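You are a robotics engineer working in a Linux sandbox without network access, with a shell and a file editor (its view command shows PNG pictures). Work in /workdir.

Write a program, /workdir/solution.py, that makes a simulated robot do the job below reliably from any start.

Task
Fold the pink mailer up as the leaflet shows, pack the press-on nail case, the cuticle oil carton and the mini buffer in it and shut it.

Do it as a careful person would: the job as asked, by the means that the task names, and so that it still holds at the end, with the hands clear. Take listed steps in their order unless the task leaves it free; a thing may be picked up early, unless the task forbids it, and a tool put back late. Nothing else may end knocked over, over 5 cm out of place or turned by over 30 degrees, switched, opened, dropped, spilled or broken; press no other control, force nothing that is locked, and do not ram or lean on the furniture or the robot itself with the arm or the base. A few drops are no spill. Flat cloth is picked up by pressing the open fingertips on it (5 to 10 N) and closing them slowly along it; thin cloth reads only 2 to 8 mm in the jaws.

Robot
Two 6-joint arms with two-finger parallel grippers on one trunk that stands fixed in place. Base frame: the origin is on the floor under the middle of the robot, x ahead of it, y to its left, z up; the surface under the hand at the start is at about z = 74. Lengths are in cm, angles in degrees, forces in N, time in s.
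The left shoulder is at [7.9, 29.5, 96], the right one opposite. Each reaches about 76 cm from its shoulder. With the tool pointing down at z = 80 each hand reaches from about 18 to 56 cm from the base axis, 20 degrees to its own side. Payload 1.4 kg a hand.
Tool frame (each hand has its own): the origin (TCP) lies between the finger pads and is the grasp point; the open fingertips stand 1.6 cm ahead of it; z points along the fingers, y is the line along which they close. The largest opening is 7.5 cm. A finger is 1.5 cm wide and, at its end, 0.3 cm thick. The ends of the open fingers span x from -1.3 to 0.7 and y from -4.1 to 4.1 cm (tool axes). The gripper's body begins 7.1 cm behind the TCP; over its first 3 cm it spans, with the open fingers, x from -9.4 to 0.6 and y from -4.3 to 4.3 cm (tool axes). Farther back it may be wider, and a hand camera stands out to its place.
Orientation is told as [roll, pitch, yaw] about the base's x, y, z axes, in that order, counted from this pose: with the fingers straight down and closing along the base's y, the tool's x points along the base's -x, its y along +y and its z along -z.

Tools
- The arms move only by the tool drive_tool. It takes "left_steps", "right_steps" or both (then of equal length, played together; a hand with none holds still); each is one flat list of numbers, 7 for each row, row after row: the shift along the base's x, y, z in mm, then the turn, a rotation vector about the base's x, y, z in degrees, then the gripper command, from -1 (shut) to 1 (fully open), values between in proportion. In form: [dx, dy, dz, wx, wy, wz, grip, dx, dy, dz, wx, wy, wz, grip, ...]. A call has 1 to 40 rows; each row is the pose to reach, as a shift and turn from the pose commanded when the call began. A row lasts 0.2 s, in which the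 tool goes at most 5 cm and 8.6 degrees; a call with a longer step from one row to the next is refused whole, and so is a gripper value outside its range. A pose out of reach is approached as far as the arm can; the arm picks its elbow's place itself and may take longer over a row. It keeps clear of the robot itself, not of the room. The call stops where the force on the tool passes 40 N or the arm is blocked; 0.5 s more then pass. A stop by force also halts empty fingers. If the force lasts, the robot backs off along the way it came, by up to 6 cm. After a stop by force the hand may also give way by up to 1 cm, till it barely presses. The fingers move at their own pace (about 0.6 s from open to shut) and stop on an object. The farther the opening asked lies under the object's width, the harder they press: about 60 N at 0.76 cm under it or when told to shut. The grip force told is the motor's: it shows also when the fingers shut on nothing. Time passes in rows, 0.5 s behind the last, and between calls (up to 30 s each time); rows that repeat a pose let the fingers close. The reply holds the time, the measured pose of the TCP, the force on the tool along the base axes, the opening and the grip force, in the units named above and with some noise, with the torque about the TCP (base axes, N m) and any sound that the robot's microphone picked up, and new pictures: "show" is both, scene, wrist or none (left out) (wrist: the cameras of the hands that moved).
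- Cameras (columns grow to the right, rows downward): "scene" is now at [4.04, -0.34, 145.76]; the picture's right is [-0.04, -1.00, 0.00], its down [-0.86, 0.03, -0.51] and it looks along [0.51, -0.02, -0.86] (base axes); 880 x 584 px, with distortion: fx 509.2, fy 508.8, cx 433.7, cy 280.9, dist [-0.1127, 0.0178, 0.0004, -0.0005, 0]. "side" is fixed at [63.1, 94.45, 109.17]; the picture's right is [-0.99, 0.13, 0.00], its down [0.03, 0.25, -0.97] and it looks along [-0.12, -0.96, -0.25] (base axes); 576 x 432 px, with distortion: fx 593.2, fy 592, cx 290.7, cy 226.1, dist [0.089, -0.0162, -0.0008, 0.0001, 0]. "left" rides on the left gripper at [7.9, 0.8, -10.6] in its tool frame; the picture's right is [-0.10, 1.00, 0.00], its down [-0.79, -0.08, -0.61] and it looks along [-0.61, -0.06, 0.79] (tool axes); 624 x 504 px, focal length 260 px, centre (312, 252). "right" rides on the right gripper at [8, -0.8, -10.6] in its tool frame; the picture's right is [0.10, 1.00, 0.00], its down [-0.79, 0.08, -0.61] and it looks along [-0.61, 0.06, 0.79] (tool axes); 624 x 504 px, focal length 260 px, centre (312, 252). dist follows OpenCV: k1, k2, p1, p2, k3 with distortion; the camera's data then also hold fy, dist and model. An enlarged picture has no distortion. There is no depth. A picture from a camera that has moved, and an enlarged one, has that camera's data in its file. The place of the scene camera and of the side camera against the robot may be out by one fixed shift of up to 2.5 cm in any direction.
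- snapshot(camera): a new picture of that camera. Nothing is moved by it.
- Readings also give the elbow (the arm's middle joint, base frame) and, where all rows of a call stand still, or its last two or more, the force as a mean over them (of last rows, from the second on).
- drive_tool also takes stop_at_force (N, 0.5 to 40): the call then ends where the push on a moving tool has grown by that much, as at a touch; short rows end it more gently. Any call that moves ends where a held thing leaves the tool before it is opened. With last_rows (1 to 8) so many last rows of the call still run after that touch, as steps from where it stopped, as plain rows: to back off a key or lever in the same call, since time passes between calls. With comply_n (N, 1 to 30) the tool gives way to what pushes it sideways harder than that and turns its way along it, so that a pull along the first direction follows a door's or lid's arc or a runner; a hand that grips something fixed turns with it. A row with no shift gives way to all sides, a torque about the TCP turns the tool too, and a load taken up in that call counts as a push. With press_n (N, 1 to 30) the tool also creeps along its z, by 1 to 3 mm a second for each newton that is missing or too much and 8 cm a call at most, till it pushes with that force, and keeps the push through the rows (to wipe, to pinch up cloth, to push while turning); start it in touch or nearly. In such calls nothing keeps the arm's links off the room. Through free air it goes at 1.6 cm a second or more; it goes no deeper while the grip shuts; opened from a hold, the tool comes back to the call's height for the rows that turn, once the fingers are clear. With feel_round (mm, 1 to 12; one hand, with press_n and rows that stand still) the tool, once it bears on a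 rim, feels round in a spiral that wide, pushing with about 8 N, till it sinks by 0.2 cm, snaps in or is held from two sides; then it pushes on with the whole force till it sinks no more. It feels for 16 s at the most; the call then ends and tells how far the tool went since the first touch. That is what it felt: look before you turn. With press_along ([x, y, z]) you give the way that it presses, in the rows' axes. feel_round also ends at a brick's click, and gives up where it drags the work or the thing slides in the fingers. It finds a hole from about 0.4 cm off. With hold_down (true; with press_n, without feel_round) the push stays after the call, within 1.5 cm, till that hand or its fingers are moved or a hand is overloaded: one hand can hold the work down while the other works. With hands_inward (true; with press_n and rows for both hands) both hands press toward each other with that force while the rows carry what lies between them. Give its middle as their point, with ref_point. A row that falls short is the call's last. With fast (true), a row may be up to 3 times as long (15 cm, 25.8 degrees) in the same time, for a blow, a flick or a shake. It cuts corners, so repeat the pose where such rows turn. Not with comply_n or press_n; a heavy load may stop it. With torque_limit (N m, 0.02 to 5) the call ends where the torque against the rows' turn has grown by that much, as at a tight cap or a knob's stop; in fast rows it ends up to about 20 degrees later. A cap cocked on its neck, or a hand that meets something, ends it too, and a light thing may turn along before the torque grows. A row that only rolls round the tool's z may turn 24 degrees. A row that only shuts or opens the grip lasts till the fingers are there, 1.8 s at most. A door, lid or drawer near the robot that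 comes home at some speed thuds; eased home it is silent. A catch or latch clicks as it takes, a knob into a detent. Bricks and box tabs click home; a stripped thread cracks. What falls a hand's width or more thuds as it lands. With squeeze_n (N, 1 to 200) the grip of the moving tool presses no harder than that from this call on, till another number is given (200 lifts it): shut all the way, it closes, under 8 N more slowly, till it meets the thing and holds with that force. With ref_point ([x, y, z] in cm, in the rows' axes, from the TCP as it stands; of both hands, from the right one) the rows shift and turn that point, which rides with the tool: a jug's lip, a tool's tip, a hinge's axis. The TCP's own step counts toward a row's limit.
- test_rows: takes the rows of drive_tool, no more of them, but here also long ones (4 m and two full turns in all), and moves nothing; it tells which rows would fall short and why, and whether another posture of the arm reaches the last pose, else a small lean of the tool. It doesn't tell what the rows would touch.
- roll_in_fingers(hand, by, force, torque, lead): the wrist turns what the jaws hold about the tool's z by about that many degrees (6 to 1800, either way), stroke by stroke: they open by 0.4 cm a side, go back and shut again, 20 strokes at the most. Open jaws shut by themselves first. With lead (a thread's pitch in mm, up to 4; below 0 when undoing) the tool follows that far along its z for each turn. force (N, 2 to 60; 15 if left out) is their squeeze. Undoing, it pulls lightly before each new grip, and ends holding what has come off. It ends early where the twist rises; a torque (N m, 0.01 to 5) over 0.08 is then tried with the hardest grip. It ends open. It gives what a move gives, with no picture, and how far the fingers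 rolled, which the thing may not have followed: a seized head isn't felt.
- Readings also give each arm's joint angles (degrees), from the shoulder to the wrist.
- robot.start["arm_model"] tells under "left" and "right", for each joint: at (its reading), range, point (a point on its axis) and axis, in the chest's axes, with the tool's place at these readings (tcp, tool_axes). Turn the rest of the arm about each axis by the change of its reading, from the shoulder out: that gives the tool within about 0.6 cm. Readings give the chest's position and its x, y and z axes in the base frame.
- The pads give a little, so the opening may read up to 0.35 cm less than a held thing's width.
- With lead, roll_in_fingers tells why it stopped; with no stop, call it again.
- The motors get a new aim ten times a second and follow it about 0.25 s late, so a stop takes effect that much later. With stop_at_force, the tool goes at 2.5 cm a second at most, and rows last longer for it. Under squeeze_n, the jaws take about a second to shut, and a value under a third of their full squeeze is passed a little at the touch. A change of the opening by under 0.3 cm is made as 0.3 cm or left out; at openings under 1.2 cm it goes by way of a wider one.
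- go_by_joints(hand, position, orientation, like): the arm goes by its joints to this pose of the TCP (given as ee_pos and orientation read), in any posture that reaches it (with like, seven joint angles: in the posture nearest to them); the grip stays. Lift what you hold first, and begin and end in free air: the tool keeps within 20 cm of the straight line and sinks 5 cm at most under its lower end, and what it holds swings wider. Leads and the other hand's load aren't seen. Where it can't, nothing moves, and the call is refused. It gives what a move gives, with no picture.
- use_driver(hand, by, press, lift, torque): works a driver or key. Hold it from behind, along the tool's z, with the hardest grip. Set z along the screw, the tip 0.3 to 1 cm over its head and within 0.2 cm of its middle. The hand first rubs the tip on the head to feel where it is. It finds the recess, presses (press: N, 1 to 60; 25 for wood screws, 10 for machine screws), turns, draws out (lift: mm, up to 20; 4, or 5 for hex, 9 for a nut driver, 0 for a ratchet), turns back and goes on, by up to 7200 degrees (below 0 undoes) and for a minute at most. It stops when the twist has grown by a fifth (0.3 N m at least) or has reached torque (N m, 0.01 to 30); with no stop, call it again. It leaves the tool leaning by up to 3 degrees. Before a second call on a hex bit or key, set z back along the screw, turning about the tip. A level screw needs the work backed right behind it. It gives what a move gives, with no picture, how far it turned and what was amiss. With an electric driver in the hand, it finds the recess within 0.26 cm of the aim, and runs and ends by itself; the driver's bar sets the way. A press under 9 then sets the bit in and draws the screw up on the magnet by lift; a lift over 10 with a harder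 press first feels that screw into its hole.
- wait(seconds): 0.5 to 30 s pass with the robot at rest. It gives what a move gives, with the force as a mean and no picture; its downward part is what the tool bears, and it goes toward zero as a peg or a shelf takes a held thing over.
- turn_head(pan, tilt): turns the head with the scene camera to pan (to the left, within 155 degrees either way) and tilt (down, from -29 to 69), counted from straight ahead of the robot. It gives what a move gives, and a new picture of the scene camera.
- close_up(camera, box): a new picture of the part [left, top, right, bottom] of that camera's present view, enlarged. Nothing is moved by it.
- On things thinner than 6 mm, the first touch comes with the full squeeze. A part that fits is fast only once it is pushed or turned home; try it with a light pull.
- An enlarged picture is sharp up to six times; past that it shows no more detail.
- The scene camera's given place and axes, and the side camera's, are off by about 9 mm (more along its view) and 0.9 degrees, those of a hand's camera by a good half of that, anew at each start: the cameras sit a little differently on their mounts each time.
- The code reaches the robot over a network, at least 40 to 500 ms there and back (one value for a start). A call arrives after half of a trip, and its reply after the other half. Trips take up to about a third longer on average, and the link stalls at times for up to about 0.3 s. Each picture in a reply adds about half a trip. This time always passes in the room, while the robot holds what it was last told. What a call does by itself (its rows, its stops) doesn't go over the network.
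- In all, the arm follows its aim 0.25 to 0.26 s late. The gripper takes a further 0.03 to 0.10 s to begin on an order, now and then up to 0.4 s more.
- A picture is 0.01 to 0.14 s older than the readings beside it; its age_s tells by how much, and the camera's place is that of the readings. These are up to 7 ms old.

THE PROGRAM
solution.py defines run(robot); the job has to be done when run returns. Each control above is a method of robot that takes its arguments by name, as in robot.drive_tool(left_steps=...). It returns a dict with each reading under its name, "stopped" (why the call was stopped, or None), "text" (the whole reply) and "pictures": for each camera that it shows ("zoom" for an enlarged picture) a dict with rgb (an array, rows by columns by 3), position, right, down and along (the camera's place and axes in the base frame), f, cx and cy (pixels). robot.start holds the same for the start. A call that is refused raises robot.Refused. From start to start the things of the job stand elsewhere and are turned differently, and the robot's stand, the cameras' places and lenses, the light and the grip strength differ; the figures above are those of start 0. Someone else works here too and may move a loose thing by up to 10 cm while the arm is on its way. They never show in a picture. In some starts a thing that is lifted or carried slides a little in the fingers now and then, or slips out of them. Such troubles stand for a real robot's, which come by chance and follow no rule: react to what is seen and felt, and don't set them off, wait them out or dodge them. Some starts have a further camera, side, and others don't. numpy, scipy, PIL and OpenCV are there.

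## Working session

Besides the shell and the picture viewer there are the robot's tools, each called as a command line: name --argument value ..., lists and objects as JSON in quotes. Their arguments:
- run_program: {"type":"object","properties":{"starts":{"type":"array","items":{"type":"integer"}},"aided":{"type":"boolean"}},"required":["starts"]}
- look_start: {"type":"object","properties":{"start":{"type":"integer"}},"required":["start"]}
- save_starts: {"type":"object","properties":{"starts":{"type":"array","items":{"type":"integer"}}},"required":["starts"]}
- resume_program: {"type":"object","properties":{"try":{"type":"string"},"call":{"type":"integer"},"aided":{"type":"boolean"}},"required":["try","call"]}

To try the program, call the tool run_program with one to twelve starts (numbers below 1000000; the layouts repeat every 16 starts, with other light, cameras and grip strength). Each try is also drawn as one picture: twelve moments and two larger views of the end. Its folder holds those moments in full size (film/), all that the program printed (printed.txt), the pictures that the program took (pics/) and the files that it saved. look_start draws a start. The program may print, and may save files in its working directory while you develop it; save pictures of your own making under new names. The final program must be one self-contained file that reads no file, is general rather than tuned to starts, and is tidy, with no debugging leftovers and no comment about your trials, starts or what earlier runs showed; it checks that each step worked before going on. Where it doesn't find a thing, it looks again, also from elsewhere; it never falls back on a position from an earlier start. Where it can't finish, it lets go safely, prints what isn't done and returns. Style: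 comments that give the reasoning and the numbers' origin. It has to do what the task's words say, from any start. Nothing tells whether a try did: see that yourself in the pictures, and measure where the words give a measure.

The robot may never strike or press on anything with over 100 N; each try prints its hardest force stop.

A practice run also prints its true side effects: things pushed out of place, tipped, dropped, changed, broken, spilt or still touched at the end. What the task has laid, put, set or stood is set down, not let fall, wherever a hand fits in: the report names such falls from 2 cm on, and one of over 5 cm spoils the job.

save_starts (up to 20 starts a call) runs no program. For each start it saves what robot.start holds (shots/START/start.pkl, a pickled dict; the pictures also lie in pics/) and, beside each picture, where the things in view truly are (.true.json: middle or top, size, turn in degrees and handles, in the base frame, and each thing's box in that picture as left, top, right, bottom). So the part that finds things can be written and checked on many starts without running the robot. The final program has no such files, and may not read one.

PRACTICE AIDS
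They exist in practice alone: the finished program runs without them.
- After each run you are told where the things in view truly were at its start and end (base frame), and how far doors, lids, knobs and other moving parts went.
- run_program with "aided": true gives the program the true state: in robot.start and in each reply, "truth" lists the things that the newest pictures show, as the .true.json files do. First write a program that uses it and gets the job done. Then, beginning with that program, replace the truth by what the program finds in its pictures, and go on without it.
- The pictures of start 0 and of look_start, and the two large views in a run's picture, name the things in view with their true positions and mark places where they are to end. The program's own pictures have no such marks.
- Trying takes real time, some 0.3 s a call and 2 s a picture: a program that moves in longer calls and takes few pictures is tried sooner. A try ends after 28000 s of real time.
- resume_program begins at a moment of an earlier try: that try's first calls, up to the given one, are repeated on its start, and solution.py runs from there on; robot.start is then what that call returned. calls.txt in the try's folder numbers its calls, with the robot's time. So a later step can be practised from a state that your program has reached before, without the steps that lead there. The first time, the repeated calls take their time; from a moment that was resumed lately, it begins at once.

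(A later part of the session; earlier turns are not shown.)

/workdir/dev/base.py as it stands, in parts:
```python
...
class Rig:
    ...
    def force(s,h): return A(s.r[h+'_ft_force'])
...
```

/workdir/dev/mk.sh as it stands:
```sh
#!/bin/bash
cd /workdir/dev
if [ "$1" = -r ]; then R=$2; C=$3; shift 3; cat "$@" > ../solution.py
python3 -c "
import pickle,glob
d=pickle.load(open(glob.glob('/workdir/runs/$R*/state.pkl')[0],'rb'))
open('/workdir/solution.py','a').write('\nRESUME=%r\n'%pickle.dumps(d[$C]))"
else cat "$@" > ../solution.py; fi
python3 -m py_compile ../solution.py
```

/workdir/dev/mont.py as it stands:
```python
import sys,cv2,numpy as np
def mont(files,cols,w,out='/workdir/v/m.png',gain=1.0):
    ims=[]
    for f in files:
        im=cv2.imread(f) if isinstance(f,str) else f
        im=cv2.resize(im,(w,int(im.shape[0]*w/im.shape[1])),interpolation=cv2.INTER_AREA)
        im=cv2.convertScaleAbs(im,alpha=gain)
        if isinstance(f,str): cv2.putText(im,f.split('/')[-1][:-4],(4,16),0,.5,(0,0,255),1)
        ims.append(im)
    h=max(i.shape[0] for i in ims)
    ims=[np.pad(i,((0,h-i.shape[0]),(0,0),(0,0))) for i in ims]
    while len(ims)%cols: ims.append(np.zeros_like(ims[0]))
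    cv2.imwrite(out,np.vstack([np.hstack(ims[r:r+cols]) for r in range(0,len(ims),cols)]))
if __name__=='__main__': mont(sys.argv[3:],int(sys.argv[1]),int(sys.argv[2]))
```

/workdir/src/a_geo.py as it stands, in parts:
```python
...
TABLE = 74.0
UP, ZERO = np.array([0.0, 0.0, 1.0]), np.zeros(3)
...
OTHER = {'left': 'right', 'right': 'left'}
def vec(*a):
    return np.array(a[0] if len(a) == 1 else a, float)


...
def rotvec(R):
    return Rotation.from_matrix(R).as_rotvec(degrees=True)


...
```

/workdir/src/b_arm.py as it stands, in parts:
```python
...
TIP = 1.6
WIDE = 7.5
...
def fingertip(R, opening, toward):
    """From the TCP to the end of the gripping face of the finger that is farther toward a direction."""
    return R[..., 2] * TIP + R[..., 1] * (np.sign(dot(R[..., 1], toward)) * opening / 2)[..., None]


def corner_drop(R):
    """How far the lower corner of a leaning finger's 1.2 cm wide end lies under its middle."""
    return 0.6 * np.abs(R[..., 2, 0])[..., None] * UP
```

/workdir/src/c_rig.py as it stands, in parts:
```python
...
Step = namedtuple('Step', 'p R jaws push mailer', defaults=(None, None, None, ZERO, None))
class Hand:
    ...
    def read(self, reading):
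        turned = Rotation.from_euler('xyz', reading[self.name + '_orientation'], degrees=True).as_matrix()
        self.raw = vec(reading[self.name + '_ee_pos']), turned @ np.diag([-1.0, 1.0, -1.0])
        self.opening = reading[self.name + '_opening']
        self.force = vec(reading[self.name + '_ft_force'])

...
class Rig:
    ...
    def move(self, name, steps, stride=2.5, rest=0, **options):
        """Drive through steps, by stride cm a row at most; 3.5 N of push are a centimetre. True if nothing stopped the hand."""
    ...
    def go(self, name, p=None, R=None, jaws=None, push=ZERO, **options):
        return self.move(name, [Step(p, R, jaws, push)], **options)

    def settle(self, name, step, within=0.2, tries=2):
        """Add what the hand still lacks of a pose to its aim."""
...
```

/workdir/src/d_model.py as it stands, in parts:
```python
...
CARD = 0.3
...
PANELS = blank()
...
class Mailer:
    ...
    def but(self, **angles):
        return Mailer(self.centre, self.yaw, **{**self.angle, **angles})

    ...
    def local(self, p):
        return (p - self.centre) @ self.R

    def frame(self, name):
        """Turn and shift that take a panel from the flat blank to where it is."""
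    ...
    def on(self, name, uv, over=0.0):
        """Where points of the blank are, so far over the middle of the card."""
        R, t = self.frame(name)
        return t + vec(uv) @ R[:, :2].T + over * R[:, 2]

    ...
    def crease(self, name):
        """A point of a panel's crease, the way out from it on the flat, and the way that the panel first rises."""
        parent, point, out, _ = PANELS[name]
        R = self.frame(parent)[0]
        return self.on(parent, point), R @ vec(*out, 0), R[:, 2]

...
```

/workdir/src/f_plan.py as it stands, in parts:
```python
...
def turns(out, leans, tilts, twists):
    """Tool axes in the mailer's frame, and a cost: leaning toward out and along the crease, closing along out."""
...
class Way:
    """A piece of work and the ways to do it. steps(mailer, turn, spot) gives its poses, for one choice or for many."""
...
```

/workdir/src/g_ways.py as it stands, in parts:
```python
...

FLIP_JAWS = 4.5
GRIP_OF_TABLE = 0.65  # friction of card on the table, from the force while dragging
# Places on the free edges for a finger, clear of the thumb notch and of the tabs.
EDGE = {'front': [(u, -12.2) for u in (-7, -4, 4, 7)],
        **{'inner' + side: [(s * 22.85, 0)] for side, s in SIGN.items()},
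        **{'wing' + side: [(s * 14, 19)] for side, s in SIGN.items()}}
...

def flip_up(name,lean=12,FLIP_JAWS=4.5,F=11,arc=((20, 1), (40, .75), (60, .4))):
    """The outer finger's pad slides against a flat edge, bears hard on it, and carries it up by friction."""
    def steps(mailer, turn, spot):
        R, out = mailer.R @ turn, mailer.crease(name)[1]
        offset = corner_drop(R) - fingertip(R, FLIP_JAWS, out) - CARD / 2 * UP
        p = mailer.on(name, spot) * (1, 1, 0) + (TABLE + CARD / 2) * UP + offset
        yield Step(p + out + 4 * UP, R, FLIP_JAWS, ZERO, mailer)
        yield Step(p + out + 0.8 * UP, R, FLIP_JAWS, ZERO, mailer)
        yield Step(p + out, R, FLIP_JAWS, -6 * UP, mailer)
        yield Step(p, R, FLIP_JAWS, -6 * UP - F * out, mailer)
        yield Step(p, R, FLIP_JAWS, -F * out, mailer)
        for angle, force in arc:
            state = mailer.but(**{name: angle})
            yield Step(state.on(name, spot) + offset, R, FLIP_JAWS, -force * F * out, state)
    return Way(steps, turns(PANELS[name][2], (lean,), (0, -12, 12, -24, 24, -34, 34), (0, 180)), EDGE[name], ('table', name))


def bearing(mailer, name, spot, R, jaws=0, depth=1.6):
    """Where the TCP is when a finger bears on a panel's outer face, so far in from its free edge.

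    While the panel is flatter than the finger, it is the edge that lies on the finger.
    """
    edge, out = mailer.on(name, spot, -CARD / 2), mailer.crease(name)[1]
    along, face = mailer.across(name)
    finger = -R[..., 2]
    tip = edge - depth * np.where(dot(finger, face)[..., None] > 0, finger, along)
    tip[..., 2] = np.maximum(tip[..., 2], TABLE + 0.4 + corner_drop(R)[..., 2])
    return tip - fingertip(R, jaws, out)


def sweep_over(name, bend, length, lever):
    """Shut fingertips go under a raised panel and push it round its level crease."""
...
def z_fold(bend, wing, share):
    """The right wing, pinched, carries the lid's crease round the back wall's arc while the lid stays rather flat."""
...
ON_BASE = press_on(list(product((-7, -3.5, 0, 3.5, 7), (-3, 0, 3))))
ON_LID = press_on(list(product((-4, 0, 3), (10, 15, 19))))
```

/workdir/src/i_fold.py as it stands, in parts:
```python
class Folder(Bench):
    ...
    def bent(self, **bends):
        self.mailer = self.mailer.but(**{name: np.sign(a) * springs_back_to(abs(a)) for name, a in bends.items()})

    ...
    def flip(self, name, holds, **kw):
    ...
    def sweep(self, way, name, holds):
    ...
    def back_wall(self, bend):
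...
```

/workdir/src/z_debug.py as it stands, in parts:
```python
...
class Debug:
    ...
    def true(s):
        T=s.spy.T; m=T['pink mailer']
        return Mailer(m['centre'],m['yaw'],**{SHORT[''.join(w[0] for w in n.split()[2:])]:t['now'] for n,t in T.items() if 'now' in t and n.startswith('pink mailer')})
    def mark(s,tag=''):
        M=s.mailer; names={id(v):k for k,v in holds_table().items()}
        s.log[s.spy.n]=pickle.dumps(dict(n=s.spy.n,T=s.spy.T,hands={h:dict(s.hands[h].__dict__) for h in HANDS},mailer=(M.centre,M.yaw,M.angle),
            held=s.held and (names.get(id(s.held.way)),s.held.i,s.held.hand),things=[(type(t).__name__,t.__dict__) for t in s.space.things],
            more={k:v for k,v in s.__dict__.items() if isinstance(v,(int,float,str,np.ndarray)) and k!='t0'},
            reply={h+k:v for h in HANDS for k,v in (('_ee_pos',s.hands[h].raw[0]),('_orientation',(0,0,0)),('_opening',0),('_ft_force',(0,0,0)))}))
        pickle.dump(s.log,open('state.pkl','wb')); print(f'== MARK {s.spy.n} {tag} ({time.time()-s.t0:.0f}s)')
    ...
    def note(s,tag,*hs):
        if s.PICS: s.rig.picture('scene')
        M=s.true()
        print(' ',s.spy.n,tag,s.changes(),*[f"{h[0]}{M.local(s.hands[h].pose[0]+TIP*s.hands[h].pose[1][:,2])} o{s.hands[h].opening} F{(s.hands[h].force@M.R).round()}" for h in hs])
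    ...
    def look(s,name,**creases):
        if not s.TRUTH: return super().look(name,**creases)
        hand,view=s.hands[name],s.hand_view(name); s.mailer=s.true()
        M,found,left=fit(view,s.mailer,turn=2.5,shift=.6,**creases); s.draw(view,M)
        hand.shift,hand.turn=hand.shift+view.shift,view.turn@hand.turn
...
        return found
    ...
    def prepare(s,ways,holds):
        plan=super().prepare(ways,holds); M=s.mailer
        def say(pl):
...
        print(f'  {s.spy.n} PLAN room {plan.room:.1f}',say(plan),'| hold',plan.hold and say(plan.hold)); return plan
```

```bash
cd /workdir/src; cat h_job.py i_fold.py z_debug.py x1.py x2.py mk.sh lib.py t.py
```

```text
# ---------------------------------------------------------------- working with two hands

class Bench:
    """Both hands at the mailer: looking, getting about, and holding it down."""

    def __init__(self, robot):
        self.rig, self.space = Rig(robot), Space()
        self.hands = self.rig.hands
        self.mailer, self.held = None, None

    def balls(self, name, pad=0.0):
        hand = self.hands[name]
        X, r, _ = body(name, *hand.pose, hand.opening)
        return X, r + pad

    def hand_view(self, name):
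        hand, picture = self.hands[name], self.rig.picture(name)
        p, R = hand.raw
        if hand.opening > 6 and len(hand.mounts) < 7:
            hand.mounts += [d for d in [mount_error(picture, p, R, hand.opening)] if d is not None]
        place = picture['position'] + R @ np.median(hand.mounts or [np.zeros(3)], 0)
        picture = {**picture, 'position': hand.pose[0] + hand.turn @ (place - p),
                   **{k: hand.turn @ picture[k] for k in ('right', 'down', 'along')}}
        own = list(zip(*self.balls(name, 0.45)))[:len(BALLS) - 4]
        return View(picture, hand.pose[0], own + list(zip(*self.balls(OTHER[name], 1.3))))

    def look(self, name, **creases):
        """Put a hand's pose right by what its camera shows of the mailer, and measure creases."""
        hand, view = self.hands[name], self.hand_view(name)
        self.mailer, found, _ = fit(view, self.mailer, turn=2.5, shift=0.6, **creases)
        hand.shift, hand.turn = hand.shift + view.shift, view.turn @ hand.turn
        return found

    def travel(self, name, p, R, jaws, touching=()):
        hand = self.hands[name]
        for _ in range(2):
            poses, room = self.space.route(name, hand.aim, (p, R), max(jaws, hand.opening), self.mailer, self.balls(OTHER[name]), touching)
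            if room > -0.3 and self.rig.move(name, [Step(*pose, jaws) for pose in poses], stride=3.5):
                return
            if not self.held or self.held.hand == name:
                self.park(OTHER[name])
        raise Failed(f'the {name} hand found no free way')

    def park(self, name):
        if norm(self.hands[name].aim[0] - PARKED[name][0]) > 5:
            poses, _ = self.space.route(name, self.hands[name].aim, PARKED[name], WIDE, self.mailer, self.balls(OTHER[name]))
            self.rig.move(name, [Step(*pose) for pose in poses] + [Step(jaws=WIDE)], stride=3.5)

    def approach(self, plan):
        """Bring a hand to the first step of a plan. Its jaws stay open until its camera's mount is known."""
        step = plan.steps(self.mailer)[0]
        self.travel(plan.hand, step.p, step.R, WIDE if len(self.hands[plan.hand].mounts) < 3 else step.jaws)

    def hold(self, plan):
        self.approach(plan)
        self.look(plan.hand)
        self.touch_down(plan.hand, *plan.steps(self.mailer)[1:3])
        self.held = plan

    def touch_down(self, name, over, pressing):
        """Meet the table at 2 cm a second, for a faster touch is a blow, and then press."""
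        self.rig.move(name, [over])
        return (self.rig.move(name, [pressing._replace(push=-6 * UP)], stride=0.4)
                and self.rig.move(name, [pressing], stride=0.8))

    def let_go(self):
        if self.held:
            name, self.held = self.held.hand, None
            p, R = self.hands[name].pose
            self.rig.move(name, [Step(p + 0.5 * UP, R), Step(p + 4 * UP)])

    def prepare(self, ways, holds):
        """Choose how to do a piece of work, hold the mailer for it, and bring the working hand over its start."""
        plan = choose(self.space, self.mailer, ways, holds, self.held)
        if not plan or plan.room < 0:
            raise Failed('the hands have no room')
        old, new = self.held, plan.hold
        if not (old and new and (old.way, old.i, old.hand) == (new.way, new.i, new.hand)):
            self.let_go()
            self.park(plan.hand)
            if new:
                self.hold(new)
        self.approach(plan)
        return plan


class Folder(Bench):
    """Bending the creases."""

    def bent(self, **bends):
        self.mailer = self.mailer.but(**{name: np.sign(a) * springs_back_to(abs(a)) for name, a in bends.items()})

    def drag(self, goal):
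        plan = self.prepare([press_on(list(product((-5, 0, 5), (-3, 3, 9))), 12, goal)], [])
        self.look(plan.hand)
        steps = plan.steps(self.mailer)
        self.touch_down(plan.hand, *steps[1:3])
        self.rig.move(plan.hand, steps[3:], stride=1.5)
        self.note('dragged', plan.hand)
        self.held, self.mailer = plan, steps[-1].mailer
        self.let_go()
        self.look(plan.hand)

    def flip(self, name, holds, **kw):
        plan = self.prepare([flip_up(name, **kw)], holds)
        rig, side = self.rig, plan.hand
        self.look(side)
        rig.move(side, plan.steps(self.mailer)[1:2])
        self.look(side)
        steps = plan.steps(self.mailer)
        rig.settle(side, steps[1], tries=1)
        rig.move(side, steps[2:4], stride=0.4)
        # The edge creeps off a slow finger, so the lift is one quick stroke.
        rig.move(side, steps[4:], stride=3)
        self.note('up', side, OTHER[side])
        out = self.mailer.crease(name)[1]
        rig.move(side, [Step(steps[-1].p + 4 * out), Step(steps[0].p + out + 2 * UP)])
        self.bent(**{name: 50})
        self.look(side, **{name: 15})

    def sweep(self, way, name, holds):
        plan = self.prepare([way], holds)
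        rig, side = self.rig, plan.hand
        self.look(side, **{name: 8})
        steps = plan.steps(self.mailer)
        rig.move(side, steps)
        self.note('swept', side)
        rig.settle(side, steps[-1])
        self.note('settled', side)
        self.bent(**{name: steps[-1].mailer.angle[name]})
        # Back the way it came, until the panel has stopped following.
        back = [Step(step.p) for step in steps[-2:1:-1] if step.mailer.angle[name] > self.mailer.angle[name] - 35]
        rig.move(side, back + [Step(back[-1].p - 5 * steps[0].R[:, 2])])
        self.look(side, **{name: 12})

    def back_wall(self, bend):
        plan = self.prepare([z_fold(bend, wing, share) for wing in (85, 65) for share in (0.3, 0.1)], [ON_BASE])
        rig, side = self.rig, plan.hand
        self.look(side, wingR=8)
        steps = plan.steps(self.mailer)
        rig.move(side, steps[:2])
        rig.settle(side, steps[1])
        rig.go(side, jaws=0)
        self.note('pinched', side)
        rig.move(side, steps[2:], stride=1.5)
        self.note('carried', side)
        rig.settle(side, steps[-1])
        self.note('settled', side)
        self.bent(back=bend, lid=steps[-1].mailer.angle['lid'])
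        p, R = pinch(self.mailer, 'wingR', plan.way.turn[plan.i], plan.way.spot[plan.i])
        rig.move(side, [step._replace(push=ZERO) for step in steps[-2:-4:-1]] + [Step(p, R)], stride=1.5)
        rig.go(side, jaws=3.5)
        rig.go(side, p - 6 * R[:, 2])
        self.look(side, back=8, lid=12, wingR=10)


import pickle, time
np.set_printoptions(precision=1, suppress=True, linewidth=200)
RESUME=None
SHORT={'fw':'front','bw':'back','lfe':'fearL','rfe':'fearR','lbe':'bearL','rbe':'bearR','low':'outerL','row':'outerR','lwt':'topL','rwt':'topR','liw':'innerL','riw':'innerR','l':'lid','llw':'wingL','rlw':'wingR','tf':'tuck'}
class Spy:
    def __init__(s,robot):
        s._r=robot; s.n=0; s.T={}; s.start=robot.start; s.Refused=robot.Refused; s.take(robot.start)
    def take(s,r):
        for t in r.get('truth',[]): s.T[t['name']]=t
    def __getattr__(s,k):
        f=getattr(s._r,k)
        def call(**kw):
            s.n+=1; r=f(**kw); s.take(r)
            ex=' / '.join(l for l in r['text'].split('\n') if not l.startswith(('t:','left_','right_','chest','head pan','left joints allow','right joints allow','picture','truth','stops so far')) and l.strip())
            if ex and k!='snapshot' and not ('press_n' in kw and len(ex)<0): print('   >>',s.n,ex[:230])
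            return r
        return call
def holds_table():
    return {k:v for k,v in globals().items() if isinstance(v,Way)}
class Debug:
    TRUTH=True; PICS=True
    def __init__(s,robot):
        st=pickle.loads(RESUME) if RESUME else None
        if st: robot.start.update({k:v for k,v in st['reply'].items() if k not in robot.start})
        s.spy=Spy(robot); super().__init__(s.spy); s.log={}; s.old={}; s.t0=time.time()
        if st:
            s.spy.n=st['n']; s.spy.T={**st['T'],**s.spy.T}
            for h in HANDS: s.hands[h].__dict__.update(st['hands'][h])
            s.mailer=Mailer(*st['mailer'][:2],**st['mailer'][2]); s.old=dict(s.mailer.angle)
            if st['held']: s.held=Plan(holds_table()[st['held'][0]],*st['held'][1:],None,1,0)
            for k,v in st.get('more',{}).items(): setattr(s,k,v)
            s.space.things=[globals()[c].__new__(globals()[c]) for c,d in st.get('things',[])]
            for t,(c,d) in zip(s.space.things,st.get('things',[])): t.__dict__.update(d)
    def true(s):
        T=s.spy.T; m=T['pink mailer']
        return Mailer(m['centre'],m['yaw'],**{SHORT[''.join(w[0] for w in n.split()[2:])]:t['now'] for n,t in T.items() if 'now' in t and n.startswith('pink mailer')})
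    def mark(s,tag=''):
        M=s.mailer; names={id(v):k for k,v in holds_table().items()}
        s.log[s.spy.n]=pickle.dumps(dict(n=s.spy.n,T=s.spy.T,hands={h:dict(s.hands[h].__dict__) for h in HANDS},mailer=(M.centre,M.yaw,M.angle),
            held=s.held and (names.get(id(s.held.way)),s.held.i,s.held.hand),things=[(type(t).__name__,t.__dict__) for t in s.space.things],
            more={k:v for k,v in s.__dict__.items() if isinstance(v,(int,float,str,np.ndarray)) and k!='t0'},
            reply={h+k:v for h in HANDS for k,v in (('_ee_pos',s.hands[h].raw[0]),('_orientation',(0,0,0)),('_opening',0),('_ft_force',(0,0,0)))}))
        pickle.dump(s.log,open('state.pkl','wb')); print(f'== MARK {s.spy.n} {tag} ({time.time()-s.t0:.0f}s)')
    def changes(s):
        M=s.true(); d={k:round(v) for k,v in M.angle.items() if abs(v-s.old.get(k,0))>1.5}; s.old.update(d); t=s.spy.T['pink mailer']['tilt']
        return f"{M.centre[:2]}{M.yaw:.0f}{f' TILT {t}' if t else ''} "+' '.join(f'{k}={v}' for k,v in d.items())
    def note(s,tag,*hs):
        if s.PICS: s.rig.picture('scene')
        M=s.true()
        print(' ',s.spy.n,tag,s.changes(),*[f"{h[0]}{M.local(s.hands[h].pose[0]+TIP*s.hands[h].pose[1][:,2])} o{s.hands[h].opening} F{(s.hands[h].force@M.R).round()}" for h in hs])
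    def draw(s,view,M):
        im=view.rgb[...,::-1].copy(); im[view.blind>0]//=2
        i,X,px,N,rim=view.edges(M)
        for p,r in zip(px,rim): cv2.circle(im,tuple(np.int32(p*16)),16,(0,140,0) if r else (200,0,0),-1,cv2.LINE_AA,4)
        cv2.imwrite(f'fit{s.spy.n:03d}.jpg',im)
    def look(s,name,**creases):
        if not s.TRUTH: return super().look(name,**creases)
        hand,view=s.hands[name],s.hand_view(name); s.mailer=s.true()
        M,found,left=fit(view,s.mailer,turn=2.5,shift=.6,**creases); s.draw(view,M)
        hand.shift,hand.turn=hand.shift+view.shift,view.turn@hand.turn
        if creases or found<.6: print(f'  {s.spy.n} look {name[0]} q{found:.2f} fix{hand.shift}{rotvec(hand.turn).round()}',*[f'{k}~{M.angle[k]:.0f}' for k in creases],s.changes())
        return found
    def travel(s,name,p,R,jaws,touching=()):
        room=s.space.route(name,s.hands[name].aim,(p,R),max(jaws,s.hands[name].opening),s.mailer,s.balls(OTHER[name]),touching)[1]
        if room<0.8: print(f'  {s.spy.n} route {name} room {room:.1f}')
        return super().travel(name,p,R,jaws,touching)
    def prepare(s,ways,holds):
        plan=super().prepare(ways,holds); M=s.mailer
        def say(pl):
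            R=M.R.T@pl.steps(M)[-1].R; return f'{pl.hand} spot{pl.way.spot[pl.i]} z{R[:,2]} x{R[:,0]}'
        print(f'  {s.spy.n} PLAN room {plan.room:.1f}',say(plan),'| hold',plan.hold and say(plan.hold)); return plan
class Job(Debug,Folder): pass
for n,sp in (('bearR',(14.95,8.3)),('fearR',(14.95,-8.3)),('fearL',(-14.95,-8.3)),('bearL',(-14.95,8.3))): EDGE[n]=[sp]
MID=press_on(list(product((-3,0,3),(-2,0,2))))
def run(robot):
    j=Job(robot)
    j.flip('wingR',[ON_LID],lean=12); j.mark('flip')
    j.flip('bearR',[ON_LID],lean=9,FLIP_JAWS=0); j.mark('flip')
    j.flip('innerR',[MID],lean=12); j.mark('flip')
    j.flip('fearR',[MID],lean=7,FLIP_JAWS=7.5); j.mark('flip')
    j.flip('front',[MID],lean=12); j.mark('flip')
class Job(Debug,Folder): pass
MID=press_on(list(product((-3,0,3),(-2,0,2))))
def trial(j,name,side,turn,spot,jaws,F,L,roll=0):
    rig=j.rig; H=j.hands[side]; M=j.mailer; R=M.R@turn; out=M.crease(name)[1]; ax=np.cross(UP,out)
    e=M.on(name,spot)*(1,1,0)+TABLE*UP; line=[name]
    def at(a):
        Q=rot(ax,roll*a)@R; return e+L*(sin(a)*UP-(1-cos(a))*out)+corner_drop(Q)-fingertip(Q,jaws,out)+out*(0 if jaws else .3),Q
    p=at(0)[0]
    def say(tag):
        q,Q=H.pose; t=q+fingertip(Q,jaws,out)-corner_drop(Q)-e; a=j.true().angle[name]
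        line.append(f"{tag}: w{a:.0f} d{t@out+L*(1-cos(a)):.1f},{t[2]-L*sin(a):.2f} L{np.degrees(np.arcsin(-Q[:,2]@out)):.0f} F{H.force@out:.0f},{H.force[2]:.0f}")
    rig.move(side,[Step(p+out+2*UP,R,jaws),Step(p+out+.8*UP)],rest=2); j.look(side)
    rig.go(OTHER[side],push=-19*UP+5*out)
    rig.move(side,[Step(p+out,R,push=-4*UP),Step(p,R,push=-4*UP-F*out)],stride=.4); say('in')
    for a in (16,22,28,34,42,50,58):
        rig.go(side,*at(a),push=-F*out,stride=1,show='wrist'); say(a)
        if a>22 and j.true().angle[name]<a*.2: break
    rig.go(side,p+5*UP+1*out); print(' | '.join(line)); j.note('end',OTHER[side])
def run(robot):
    j=Job(robot)
    trial(j,'front','left',turns((0,-1),(2,),(0,),(180,))[0][0],vec(-5,-12.2),0,12,6.3)
    j.mark('front')
    j.sweep(sweep_over('bearR',125,5.6,3.8),'bearR',[MID]) if 0 else 0
    if j.true().angle['front']>5:
        j.mailer=j.true(); j.sweep(sweep_over('front',160,19,4.7),'front',[ON_BASE])
#!/bin/bash
# mk.sh [-r RUN CALL] extra files...   (core files a_..p_ are always included)
cd /workdir/src
R=; if [ "$1" = -r ]; then R=$2; C=$3; shift 3; fi
cat [a-p]_*.py "$@" > ../solution.py
[ -n "$R" ] && python3 -c "
import pickle,glob
d=pickle.load(open(glob.glob('/workdir/runs/$R*/state.pkl')[0],'rb'))
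open('/workdir/solution.py','a').write('\nRESUME=%r\n'%d[$C])"
python3 -m py_compile ../solution.py
import glob as _g, json, os, sys, time, pickle
for _f in sorted(_g.glob('/workdir/src/[a-p]_*.py')): exec(compile(open(_f).read(), _f, 'exec'))
np.set_printoptions(precision=2, suppress=True, linewidth=200)
def load(f):
    p=json.load(open(f[:-4]+'.json'))
    for k in ('position','right','down','along','dist'):
        if k in p: p[k]=vec(p[k])
    p['rgb']=cv2.imread(f)[...,::-1].copy(); return p
def sheet(ims,cols,w=None,out='/workdir/v/m.png'):
    sys.path.append('/workdir/dev'); from mont import mont; mont(ims,cols,w or ims[0].shape[1],out)
from lib import *
S=Space()
for c,yaw in [((38.7,-20.9),-82),((30.6,-13.9),-106),((37.9,-7.5),-111),((38,-13),-120),((39,-27.4),-127),((34.6,-12.1),-148),((35.7,-16.5),-160),((44.9,-24.7),-71)]:
    M=Mailer(c,yaw); out=[]; t=time.time()
    for M1,ways in [(M,[flip_up('wingR')]),(M.but(wingR=28),[sweep_over('wingR',125,10.6,3.7)]),(M.but(wingR=68),[z_fold(160,w,s) for w in (85,65) for s in (.3,.1)]),
        (M.but(wingR=68,back=90,lid=-62),[flip_up('front')]),(M.but(wingR=68,back=90,lid=-62,front=25),[sweep_over('front',160,19,4.7)])]:
        p=choose(S,M1,ways,[ON_BASE]); out.append(f'{p.hand[0]} {p.room:.1f}/{p.score:.1f}' if p else '-')
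    print(c,yaw,out,round(time.time()-t,1))
```

View /workdir/start0/pics/000_scene.png

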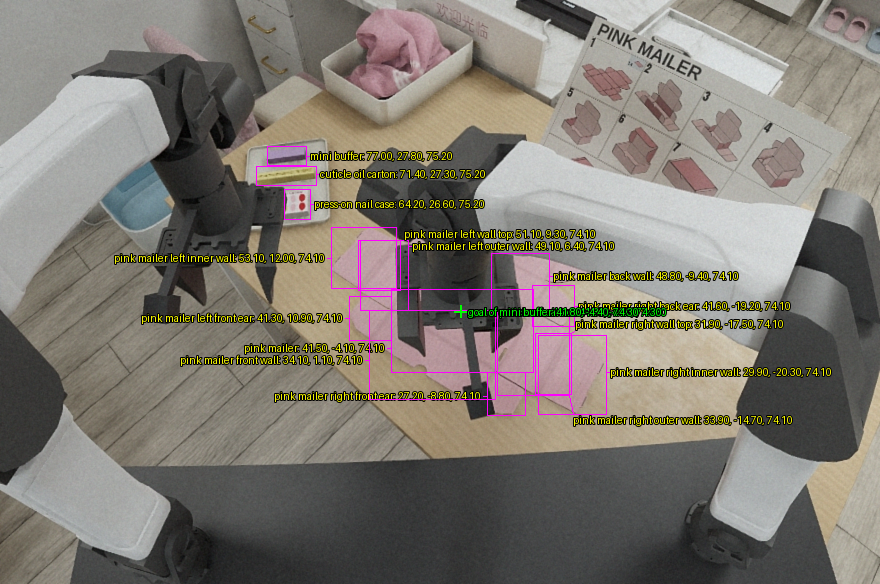

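```bash
cd /workdir/src
python3 - <<'E'
import re
s=open('g_ways.py').read()
a=s.index('def flip_up'); b=s.index('def bearing')
s=s[:a]+'''def flip_up(name, force):
    """The outer finger's pad slides against a flat edge, bears hard on it, and carries it up by friction."""
    def steps(mailer, turn, spot):
        R, out = mailer.R @ turn, mailer.crease(name)[1]
        offset = corner_drop(R) - fingertip(R, WIDE, out) - CARD / 2 * UP
        p = mailer.on(name, spot) * (1, 1, 0) + (TABLE + CARD / 2) * UP + offset
        yield Step(p + out + 4 * UP, R, WIDE, ZERO, mailer)
        yield Step(p + out + 0.8 * UP, R, WIDE, ZERO, mailer)
        yield Step(p + out, R, WIDE, -5 * UP, mailer)
        yield Step(p, R, WIDE, -5 * UP - force * out, mailer)
        for angle, share in ((16, 1), (30, 1), (45, 0.8), (60, 0.4)):
            state = mailer.but(**{name: angle})
            yield Step(state.on(name, spot) + offset, R, WIDE, -share * force * out, state)
    # The least lean that keeps the inner finger off the card: the edge slips sooner with more.
    return Way(steps, turns(PANELS[name][2], (6.5,), (0, -12, 12, -24, 24, -34, 34), (0, 180)), EDGE[name], ('table', name))


'''+s[b:]
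s=s.replace("FLIP_JAWS = 4.5\n","")
open('g_ways.py','w').write(s)
s=open('i_fold.py').read()
a=s.index('    def flip('); b=s.index('    def sweep(')
s=s[:a]+'''    def flip(self, name, holds, force=9):
        plan = self.prepare([flip_up(name, force)], holds)
        rig, side, out = self.rig, plan.hand, self.mailer.crease(name)[1]
        self.look(side)
        rig.move(side, plan.steps(self.mailer)[1:2])
        self.look(side)
        steps = plan.steps(self.mailer)
        rig.settle(side, steps[1], tries=1)
        rig.go(OTHER[side], push=-20 * UP + 0.5 * force * out)
        rig.move(side, steps[2:], stride=0.35)
        self.note('up', side, OTHER[side])
        rig.move(side, [Step(steps[-1].p + 4 * out), Step(steps[0].p + out + 2 * UP)])
        rig.go(OTHER[side], push=-20 * UP)
        self.bent(**{name: 50})
        self.look(side, **{name: 15})

'''+s[b:]
open('i_fold.py','w').write(s)
E
cat > x1.py <<'E'
class Job(Debug,Folder): pass
def run(robot):
    j=Job(robot)
    for f in (9,11,13):
        j.flip('wingR',[ON_LID],f); j.mark('flip')
        if j.mailer.angle['wingR']>6: break
    j.sweep(sweep_over('wingR',125,10.6,3.7),'wingR',[ON_LID]); j.mark('swept')
    j.back_wall(160); j.mark('back')
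E
./mk.sh -r 050 115 z_debug.py x1.py
```

```text
(no output)
```

resume_program --try "050_start3" --call 115 --aided true

```text
start 3: the program ran to its end; ended at 356 s after 43 calls; force stops 0; side effects: none; picture: runs/052_start3/film.png
truly, at the start (base frame, cm): pink mailer middle [39.0, -27.4, 74.1], turned -127.0 degrees; press-on nail case middle [49.9, 13.0, 75.2], turned -179.0 degrees; pink mailer inside top [39.3, -27.7, 74.3], turned -127.0 degrees; cuticle oil carton middle [49.8, 20.2, 75.2], turned -179.0 degrees; mini buffer middle [49.7, 25.8, 75.2], turned -179.0 degrees; pink mailer left front ear middle [39.2, -12.4, 74.1], turned to -0.0 degrees (shut 90.0, open 0.0); pink mailer front wall middle [31.8, -21.9, 74.1], turned to 0.0 degrees (shut 90.0, open 0.0); pink mailer left outer wall middle [46.8, -17.1, 74.1], turned to -0.0 degrees (shut 90.0, open 0.0); pink mailer left wall top middle [49.0, -14.3, 74.1], turned to 0.0 degrees (shut 90.0, open 0.0); pink mailer right front ear middle [24.5, -31.6, 74.1], turned to -0.0 degrees (shut 90.0, open 0.0); pink mailer left inner wall middle [51.0, -11.6, 74.1], turned to 0.0 degrees (shut 90.0, open 0.0); pink mailer right outer wall middle [31.1, -37.8, 74.1], turned to -0.0 degrees (shut 90.0, open 0.0); pink mailer left back ear middle [53.4, -23.2, 74.1], turned to 0.0 degrees (shut 90.0, open 0.0); pink mailer back wall middle [46.2, -32.9, 74.1], turned to -0.0 degrees (shut 90.0, open 0.0); pink mailer right wall top middle [29.0, -40.5, 74.1], turned to 0.0 degrees (shut 90.0, open 0.0); pink mailer right inner wall middle [26.9, -43.3, 74.1], turned to 0.0 degrees (shut 90.0, open 0.0)
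truly, at the end (base frame, cm): pink mailer middle [35.4, -12.4, 74.1], turned -132.0 degrees; press-on nail case middle [50.0, 13.3, 75.2], turned -179.0 degrees; pink mailer inside top [35.7, -12.7, 74.3], turned -132.0 degrees; cuticle oil carton middle [49.9, 20.5, 75.2], turned -179.0 degrees; mini buffer middle [49.9, 26.1, 75.2], turned -179.0 degrees; pink mailer left outer wall middle [44.1, -2.8, 74.2], turned to 0.4 degrees (shut 90.0, open 0.0); pink mailer left front ear middle [36.8, 2.5, 74.3], turned to 1.2 degrees (shut 90.0, open 0.0); pink mailer left wall top middle [46.4, -0.2, 74.2], turned to 0.0 degrees (shut 90.0, open 0.0); pink mailer front wall middle [28.6, -6.4, 74.2], turned to 0.9 degrees (shut 90.0, open 0.0); pink mailer left back ear middle [49.9, -9.3, 75.2], turned to -1.4 degrees (shut 90.0, open 0.0); pink mailer right lid wing middle [41.1, -30.4, 80.8], turned to 70.4 degrees (shut 90.0, open 0.0); pink mailer left inner wall middle [48.7, 2.4, 74.2], turned to 0.0 degrees (shut 90.0, open 0.0); pink mailer back wall middle [41.9, -18.3, 75.4], turned to 22.3 degrees (shut 90.0, open 0.0); pink mailer right back ear middle [33.6, -26.6, 76.6], turned to 32.8 degrees (shut 90.0, open 0.0); pink mailer lid middle [48.0, -23.8, 78.7], turned to -0.2 degrees (shut 90.0, open 0.0); pink mailer right outer wall middle [26.7, -22.1, 74.2], turned to 0.0 degrees (shut 90.0, open 0.0)
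truly, parts that move: pink mailer left front ear turns from 90 (shut) to 0 (open) degrees: -0 at the start, -0 to 1.4 on the way, 1.2 at the end; pink mailer front wall turns from 90 (shut) to 0 (open) degrees: 0 at the start, 0 to 12.2 on the way, 0.9 at the end; pink mailer left outer wall turns from 90 (shut) to 0 (open) degrees: -0 at the start, -0 to 0.8 on the way, 0.4 at the end; pink mailer left wall top turns from 90 (shut) to 0 (open) degrees: 0 at the start, 0 to 0 on the way, 0 at the end; pink mailer right front ear turns from 90 (shut) to 0 (open) degrees: -0 at the start, -0 to 29.6 on the way, 29.4 at the end; pink mailer left inner wall turns from 90 (shut) to 0 (open) degrees: 0 at the start, 0 to 0 on the way, 0 at the end; pink mailer right outer wall turns from 90 (shut) to 0 (open) degrees: -0 at the start, -0 to -0 on the way, 0 at the end; pink mailer left back ear turns from 90 (shut) to 0 (open) degrees: 0 at the start, -1.4 to 0.2 on the way, -1.4 at the end
  116 PLAN room 1.9 right spot[14. 19.] z[-0.1 -0.  -1. ] x[-0. -1.  0.] | hold left spot[-4. 10.] z[-0.   0.4 -0.9] x[1. 0. 0.]
  123 up [ 37.4 -13.5]-124 wingR=52 r[ 8.2 19.1  5.2] o7.49 F[ 9. -8.  1.] l[-3.4  8.6 -0.2] o0.0 F[-6. -6. 26.]
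  126 look r q0.93 fix[-0.  -0.2  0.3][ 0. -6. -0.] wingR~22 [ 37.4 -13.5]-124 wingR=23
== MARK 126 flip (36s)
  127 PLAN room 1.9 right spot[14. 19.] z[-0.5  0.  -0.9] x[-0. -1.  0.] | hold left spot[-4. 10.] z[-0.   0.4 -0.9] x[1. 0. 0.]
  128 look r q0.91 fix[-0.4 -0.6  0.4][-1. -7.  0.] wingR~23 [ 37.4 -13.5]-124 
  130 swept [ 37.4 -13.5]-124 wingR=128 r[ 6.6 18.8  3. ] o0.0 F[ 5. -8.  2.]
  133 settled [ 37.4 -13.5]-124 wingR=126 r[ 6.7 18.9  3.1] o0.0 F[ 2. -5. -1.]
  135 look r q0.95 fix[-0.7 -0.7  0.6][-2. -7. -0.] wingR~75 [ 37.4 -13.5]-124 wingR=70
== MARK 135 swept (61s)
  143 PLAN room 1.6 right spot[10.6 18.5] z[-0.1  0.7 -0.7] x[-0.  -0.7 -0.7] | hold left spot[-7. -3.] z[ 0.  0. -1.] x[1. 0. 0.]
  144 look r q0.87 fix[-0.6 -0.5  0.5][-1. -7. -1.] wingR~75 [ 37.3 -13.4]-124 
  149 pinched [ 37.3 -13.5]-124  r[ 9.3 17.8  1.9] o0.23 F[-3.  8.  1.]
  151 carried [ 35.5 -13.2]-132 back=62 lid=2 wingR=86 bearL=-1 r[ 9.7 10.7 11.2] o0.23 F[ 6. 12. 16.]
   >> 152 right hand out of reach, approached as far as the arm can: row 1 (row 1: the arm would meet the robot's body; short by 0.6 cm and 2.0 degrees)
   >> 153 right hand out of reach, approached as far as the arm can: row 1 (row 1: the arm would meet the robot's body; short by 2.6 cm and 5.0 degrees)
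  154 settled [ 35.5 -13.2]-132 lid=4 r[ 9.7 10.7 11.1] o0.23 F[ 7. 13. 19.]
   >> 155 stopped in row 5 (right hand): the arm was blocked; the commanded pose is now the measured one
  158 look r q0.70 fix[-0.5  0.7  0.4][ 3. -6.  1.] back~20 lid~2 wingR~71 [ 35.4 -12.4]-132 back=22 lid=0 wingR=70
== MARK 158 back (125s)
```

```bash
cd /workdir; ls runs/052_start3/pics | tail -22 | tr '\n' ' '; tail -14 runs/052_start3/calls.txt | cut -c1-150; python3 dev/mont.py 2 700 runs/052_start3/pics/*scene.png >/dev/null; ls runs/052_start3/film
```

```text
160_right.json 160_right.png 162_right.json 162_right.png 164_scene.json 164_scene.png 167_scene.json 167_scene.png 169_right.json 169_right.png 173_left.json 173_left.png 179_right.json 179_right.png 184_scene.json 184_scene.png 186_scene.json 186_scene.png 189_scene.json 189_scene.png 193_right.json 193_right.png 145 340.2 s drive_tool
146 341.2 s drive_tool
147 342.1 s drive_tool
148 343.2 s drive_tool
149 343.5 s snapshot
150 349.2 s drive_tool
151 349.4 s snapshot
152 350.4 s drive_tool
153 351.4 s drive_tool
154 351.6 s snapshot
155 353.4 s drive_tool
156 354.5 s drive_tool
157 355.8 s drive_tool
158 356.0 s snapshot
00_234s.png
01_247s.png
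02_266s.png
03_283s.png
04_298s.png
05_299s.png
06_311s.png
07_328s.png
08_344s.png
09_349s.png
10_352s.png
11_356s.png
```

View /workdir/runs/052_start3/film.png

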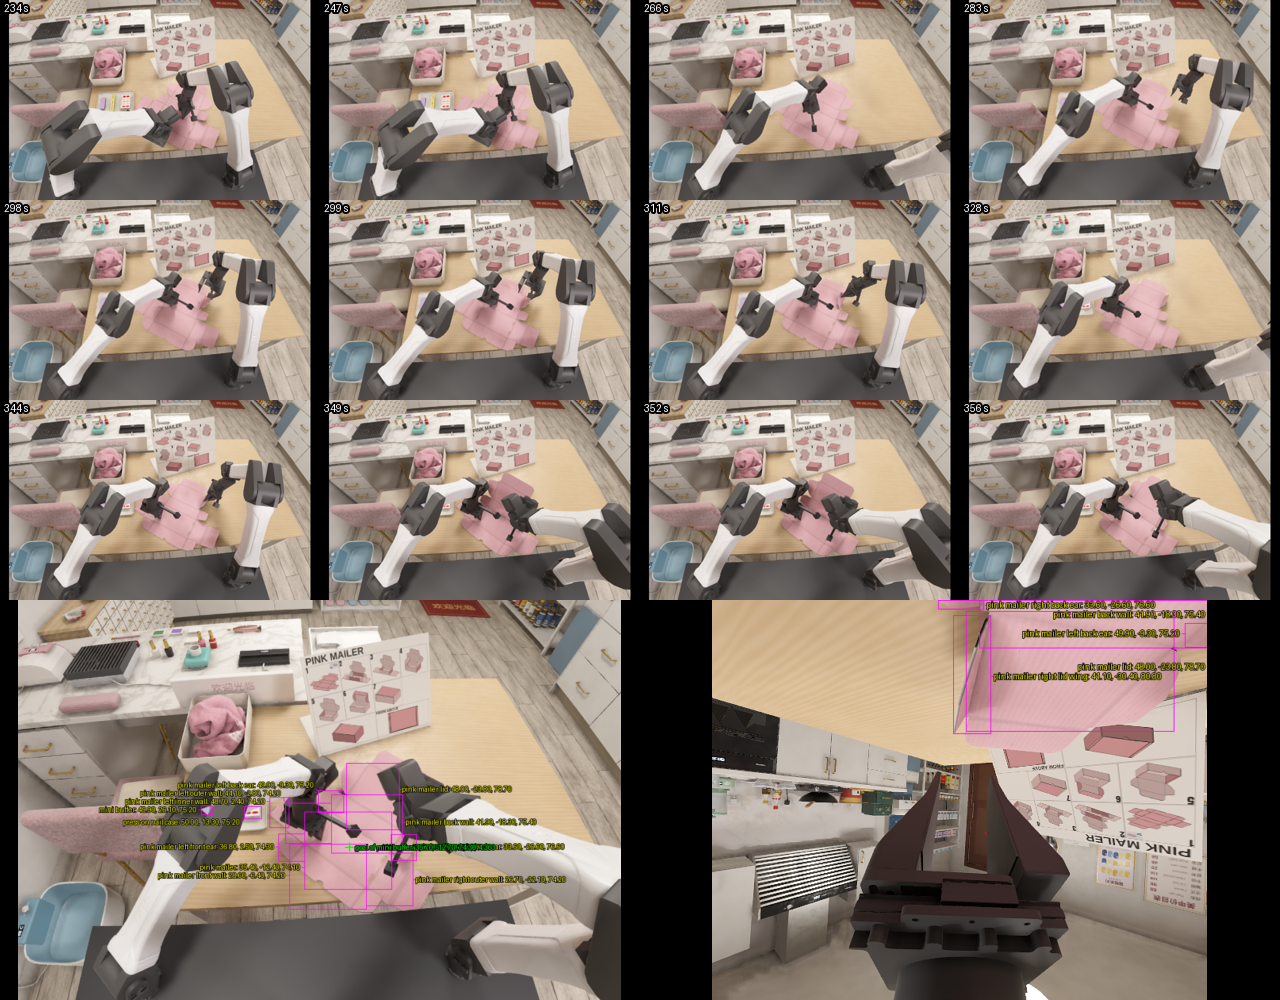

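```bash
cd /workdir/src; cat > x1.py <<'E'
class Job(Debug,Folder): pass
def run(robot):
    j=Job(robot)
    plan=j.prepare([z_fold(160,85,.3)],[ON_BASE]); rig,side=j.rig,plan.hand; H=j.hands[side]
    j.look(side,wingR=8); steps=plan.steps(j.mailer)
    rig.move(side,steps[:2]); rig.settle(side,steps[1]); rig.go(side,jaws=0); j.note('pinched',side); j.mark('pinched')
    M=j.mailer; p0,R0=H.pose; tip=M.local(p0+TIP*R0[:,2]); print(tip, rig.reply[side+'_grasp_force'])
    def at(back,lid):
        R,t=M.but(back=back,lid=lid).frame('lid'); Q,s=M.frame('lid'); A=R@Q.T
        return A@(p0-s)+t,A@R0
    for back,lid in [(10,0),(25,0),(40,0),(40,-15),(45,-30),(55,-45),(70,-60),(90,-75),(110,-85)]:
        p,R=at(back,lid); rig.go(side,p,R,stride=1,show='wrist'); T=j.true(); q,Q=H.pose
        print(back,lid,'true',round(T.angle['back']),round(T.angle['lid']),'tool',round(rotvec(Q@R0.T)@M.u),'err',(q-p)@M.R,'F',(H.force@M.R).round(),'Tq',(100*vec(rig.reply[side+'_ft_torque'])@M.R).round())
    j.mark()
E
./mk.sh -r 052 135 z_debug.py x1.py
```

```text
(no output)
```

resume_program --try "052_start3" --call 135 --aided true

```text
start 3: the program crashed; ended at 344 s after 14 calls; force stops 0; side effects: nail mailer is still touched; nail mailer right dust is still touched; picture: runs/053_start3/film.png
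truly, at the start (base frame, cm): pink mailer middle [39.0, -27.4, 74.1], turned -127.0 degrees; press-on nail case middle [49.9, 13.0, 75.2], turned -179.0 degrees; pink mailer inside top [39.3, -27.7, 74.3], turned -127.0 degrees; cuticle oil carton middle [49.8, 20.2, 75.2], turned -179.0 degrees; mini buffer middle [49.7, 25.8, 75.2], turned -179.0 degrees; pink mailer left front ear middle [39.2, -12.4, 74.1], turned to -0.0 degrees (shut 90.0, open 0.0); pink mailer front wall middle [31.8, -21.9, 74.1], turned to 0.0 degrees (shut 90.0, open 0.0); pink mailer left outer wall middle [46.8, -17.1, 74.1], turned to -0.0 degrees (shut 90.0, open 0.0); pink mailer left wall top middle [49.0, -14.3, 74.1], turned to 0.0 degrees (shut 90.0, open 0.0); pink mailer right front ear middle [24.5, -31.6, 74.1], turned to -0.0 degrees (shut 90.0, open 0.0); pink mailer left inner wall middle [51.0, -11.6, 74.1], turned to 0.0 degrees (shut 90.0, open 0.0); pink mailer right outer wall middle [31.1, -37.8, 74.1], turned to -0.0 degrees (shut 90.0, open 0.0); pink mailer left back ear middle [53.4, -23.2, 74.1], turned to 0.0 degrees (shut 90.0, open 0.0); pink mailer back wall middle [46.2, -32.9, 74.1], turned to -0.0 degrees (shut 90.0, open 0.0); pink mailer right wall top middle [29.0, -40.5, 74.1], turned to 0.0 degrees (shut 90.0, open 0.0); pink mailer right inner wall middle [26.9, -43.3, 74.1], turned to 0.0 degrees (shut 90.0, open 0.0)
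truly, at the end (base frame, cm): pink mailer middle [37.3, -13.5, 74.1], turned -124.0 degrees; press-on nail case middle [50.0, 13.3, 75.2], turned -179.0 degrees; pink mailer inside top [37.6, -13.7, 74.3], turned -124.0 degrees; cuticle oil carton middle [49.9, 20.5, 75.2], turned -179.0 degrees; mini buffer middle [49.9, 26.1, 75.2], turned -179.0 degrees; pink mailer right lid wing middle [47.0, -31.4, 76.4], turned to 69.8 degrees (shut 90.0, open 0.0); pink mailer left outer wall middle [44.5, -2.6, 74.2], turned to 0.0 degrees (shut 90.0, open 0.0); pink mailer left front ear middle [36.6, 1.6, 74.2], turned to 0.0 degrees (shut 90.0, open 0.0); pink mailer left wall top middle [46.4, 0.3, 74.2], turned to -0.0 degrees (shut 90.0, open 0.0); pink mailer front wall middle [29.8, -8.5, 74.2], turned to 0.1 degrees (shut 90.0, open 0.0); pink mailer right back ear middle [38.2, -28.1, 75.6], turned to 32.8 degrees (shut 90.0, open 0.0); pink mailer lid middle [52.2, -23.4, 74.2], turned to -0.0 degrees (shut 90.0, open 0.0); pink mailer left inner wall middle [48.3, 3.1, 74.2], turned to -0.0 degrees (shut 90.0, open 0.0); pink mailer tuck flap middle [59.3, -28.1, 74.2], turned to 0.0 degrees (shut 90.0, open 0.0); pink mailer left back ear middle [51.4, -8.3, 74.2], turned to 0.2 degrees (shut 90.0, open 0.0); pink mailer back wall middle [44.8, -18.5, 74.2], turned to 0.1 degrees (shut 90.0, open 0.0)
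truly, parts that move: pink mailer left front ear turns from 90 (shut) to 0 (open) degrees: -0 at the start, -0 to -0 on the way, 0 at the end; pink mailer front wall turns from 90 (shut) to 0 (open) degrees: 0 at the start, 0 to 0.1 on the way, 0.1 at the end; pink mailer left outer wall turns from 90 (shut) to 0 (open) degrees: -0 at the start, -0 to -0 on the way, 0 at the end; pink mailer left wall top turns from 90 (shut) to 0 (open) degrees: 0 at the start, 0 to 0 on the way, -0 at the end; pink mailer right front ear turns from 90 (shut) to 0 (open) degrees: -0 at the start, -0 to 29.6 on the way, 29.6 at the end; pink mailer left inner wall turns from 90 (shut) to 0 (open) degrees: 0 at the start, 0 to 0 on the way, -0 at the end; pink mailer right outer wall turns from 90 (shut) to 0 (open) degrees: -0 at the start, -0 to -0 on the way, 0 at the end; pink mailer left back ear turns from 90 (shut) to 0 (open) degrees: 0 at the start, 0 to 0.2 on the way, 0.2 at the end
  143 PLAN room 1.6 right spot[10.6 18.5] z[-0.1  0.7 -0.7] x[-0.  -0.7 -0.7] | hold left spot[-7. -3.] z[ 0.  0. -1.] x[1. 0. 0.]
  144 look r q0.86 fix[-0.6 -0.6  0.5][-1. -7. -1.] wingR~75 [ 37.3 -13.5]-124 
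  149 pinched [ 37.3 -13.5]-124  r[ 9.3 18.2  1.8] o0.23 F[-4.  9. -0.]
== MARK 149 pinched (36s)
Traceback (most recent call last):
  File "solution.py", line 1062, in run
    M=j.mailer; p0,R0=H.pose; tip=M.local(p0+TIP*R0[:,2]); print(tip, rig.reply[side+'_grasp_force'])
                                                                      ~~~~~~~~~^^^^^^^^^^^^^^^^^^^^^
KeyError: 'right_grasp_force'
```

```bash
cd /workdir/src; cat > x1.py <<'E'
class Job(Debug,Folder): pass
def run(robot):
    j=Job(robot); rig,side=j.rig,'right'; H=j.hands[side]
    M=j.mailer; p0,R0=H.pose
    def at(back,lid):
        R,t=M.but(back=back,lid=lid).frame('lid'); Q,s=M.frame('lid'); A=R@Q.T
        return A@(p0-s)+t,A@R0
    for back,lid in [(10,0),(25,0),(40,0),(40,-15),(45,-30),(55,-45),(70,-60),(90,-75),(110,-85)]:
        p,R=at(back,lid); rig.go(side,p,R,stride=1,show='wrist'); T=j.true(); q,Q=H.pose
        print(back,lid,'true',round(T.angle['back']),round(T.angle['lid']),'tool',round(rotvec(Q@R0.T)@M.u),'err',(q-p)@M.R,'F',(H.force@M.R).round(),'Tq',(100*vec(rig.reply[side+'_ft_torque'])@M.R).round(),rig.reply[side+'_grasp_force'])
    j.mark()
E
./mk.sh -r 053 149 z_debug.py x1.py
```

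```text
(no output)
```

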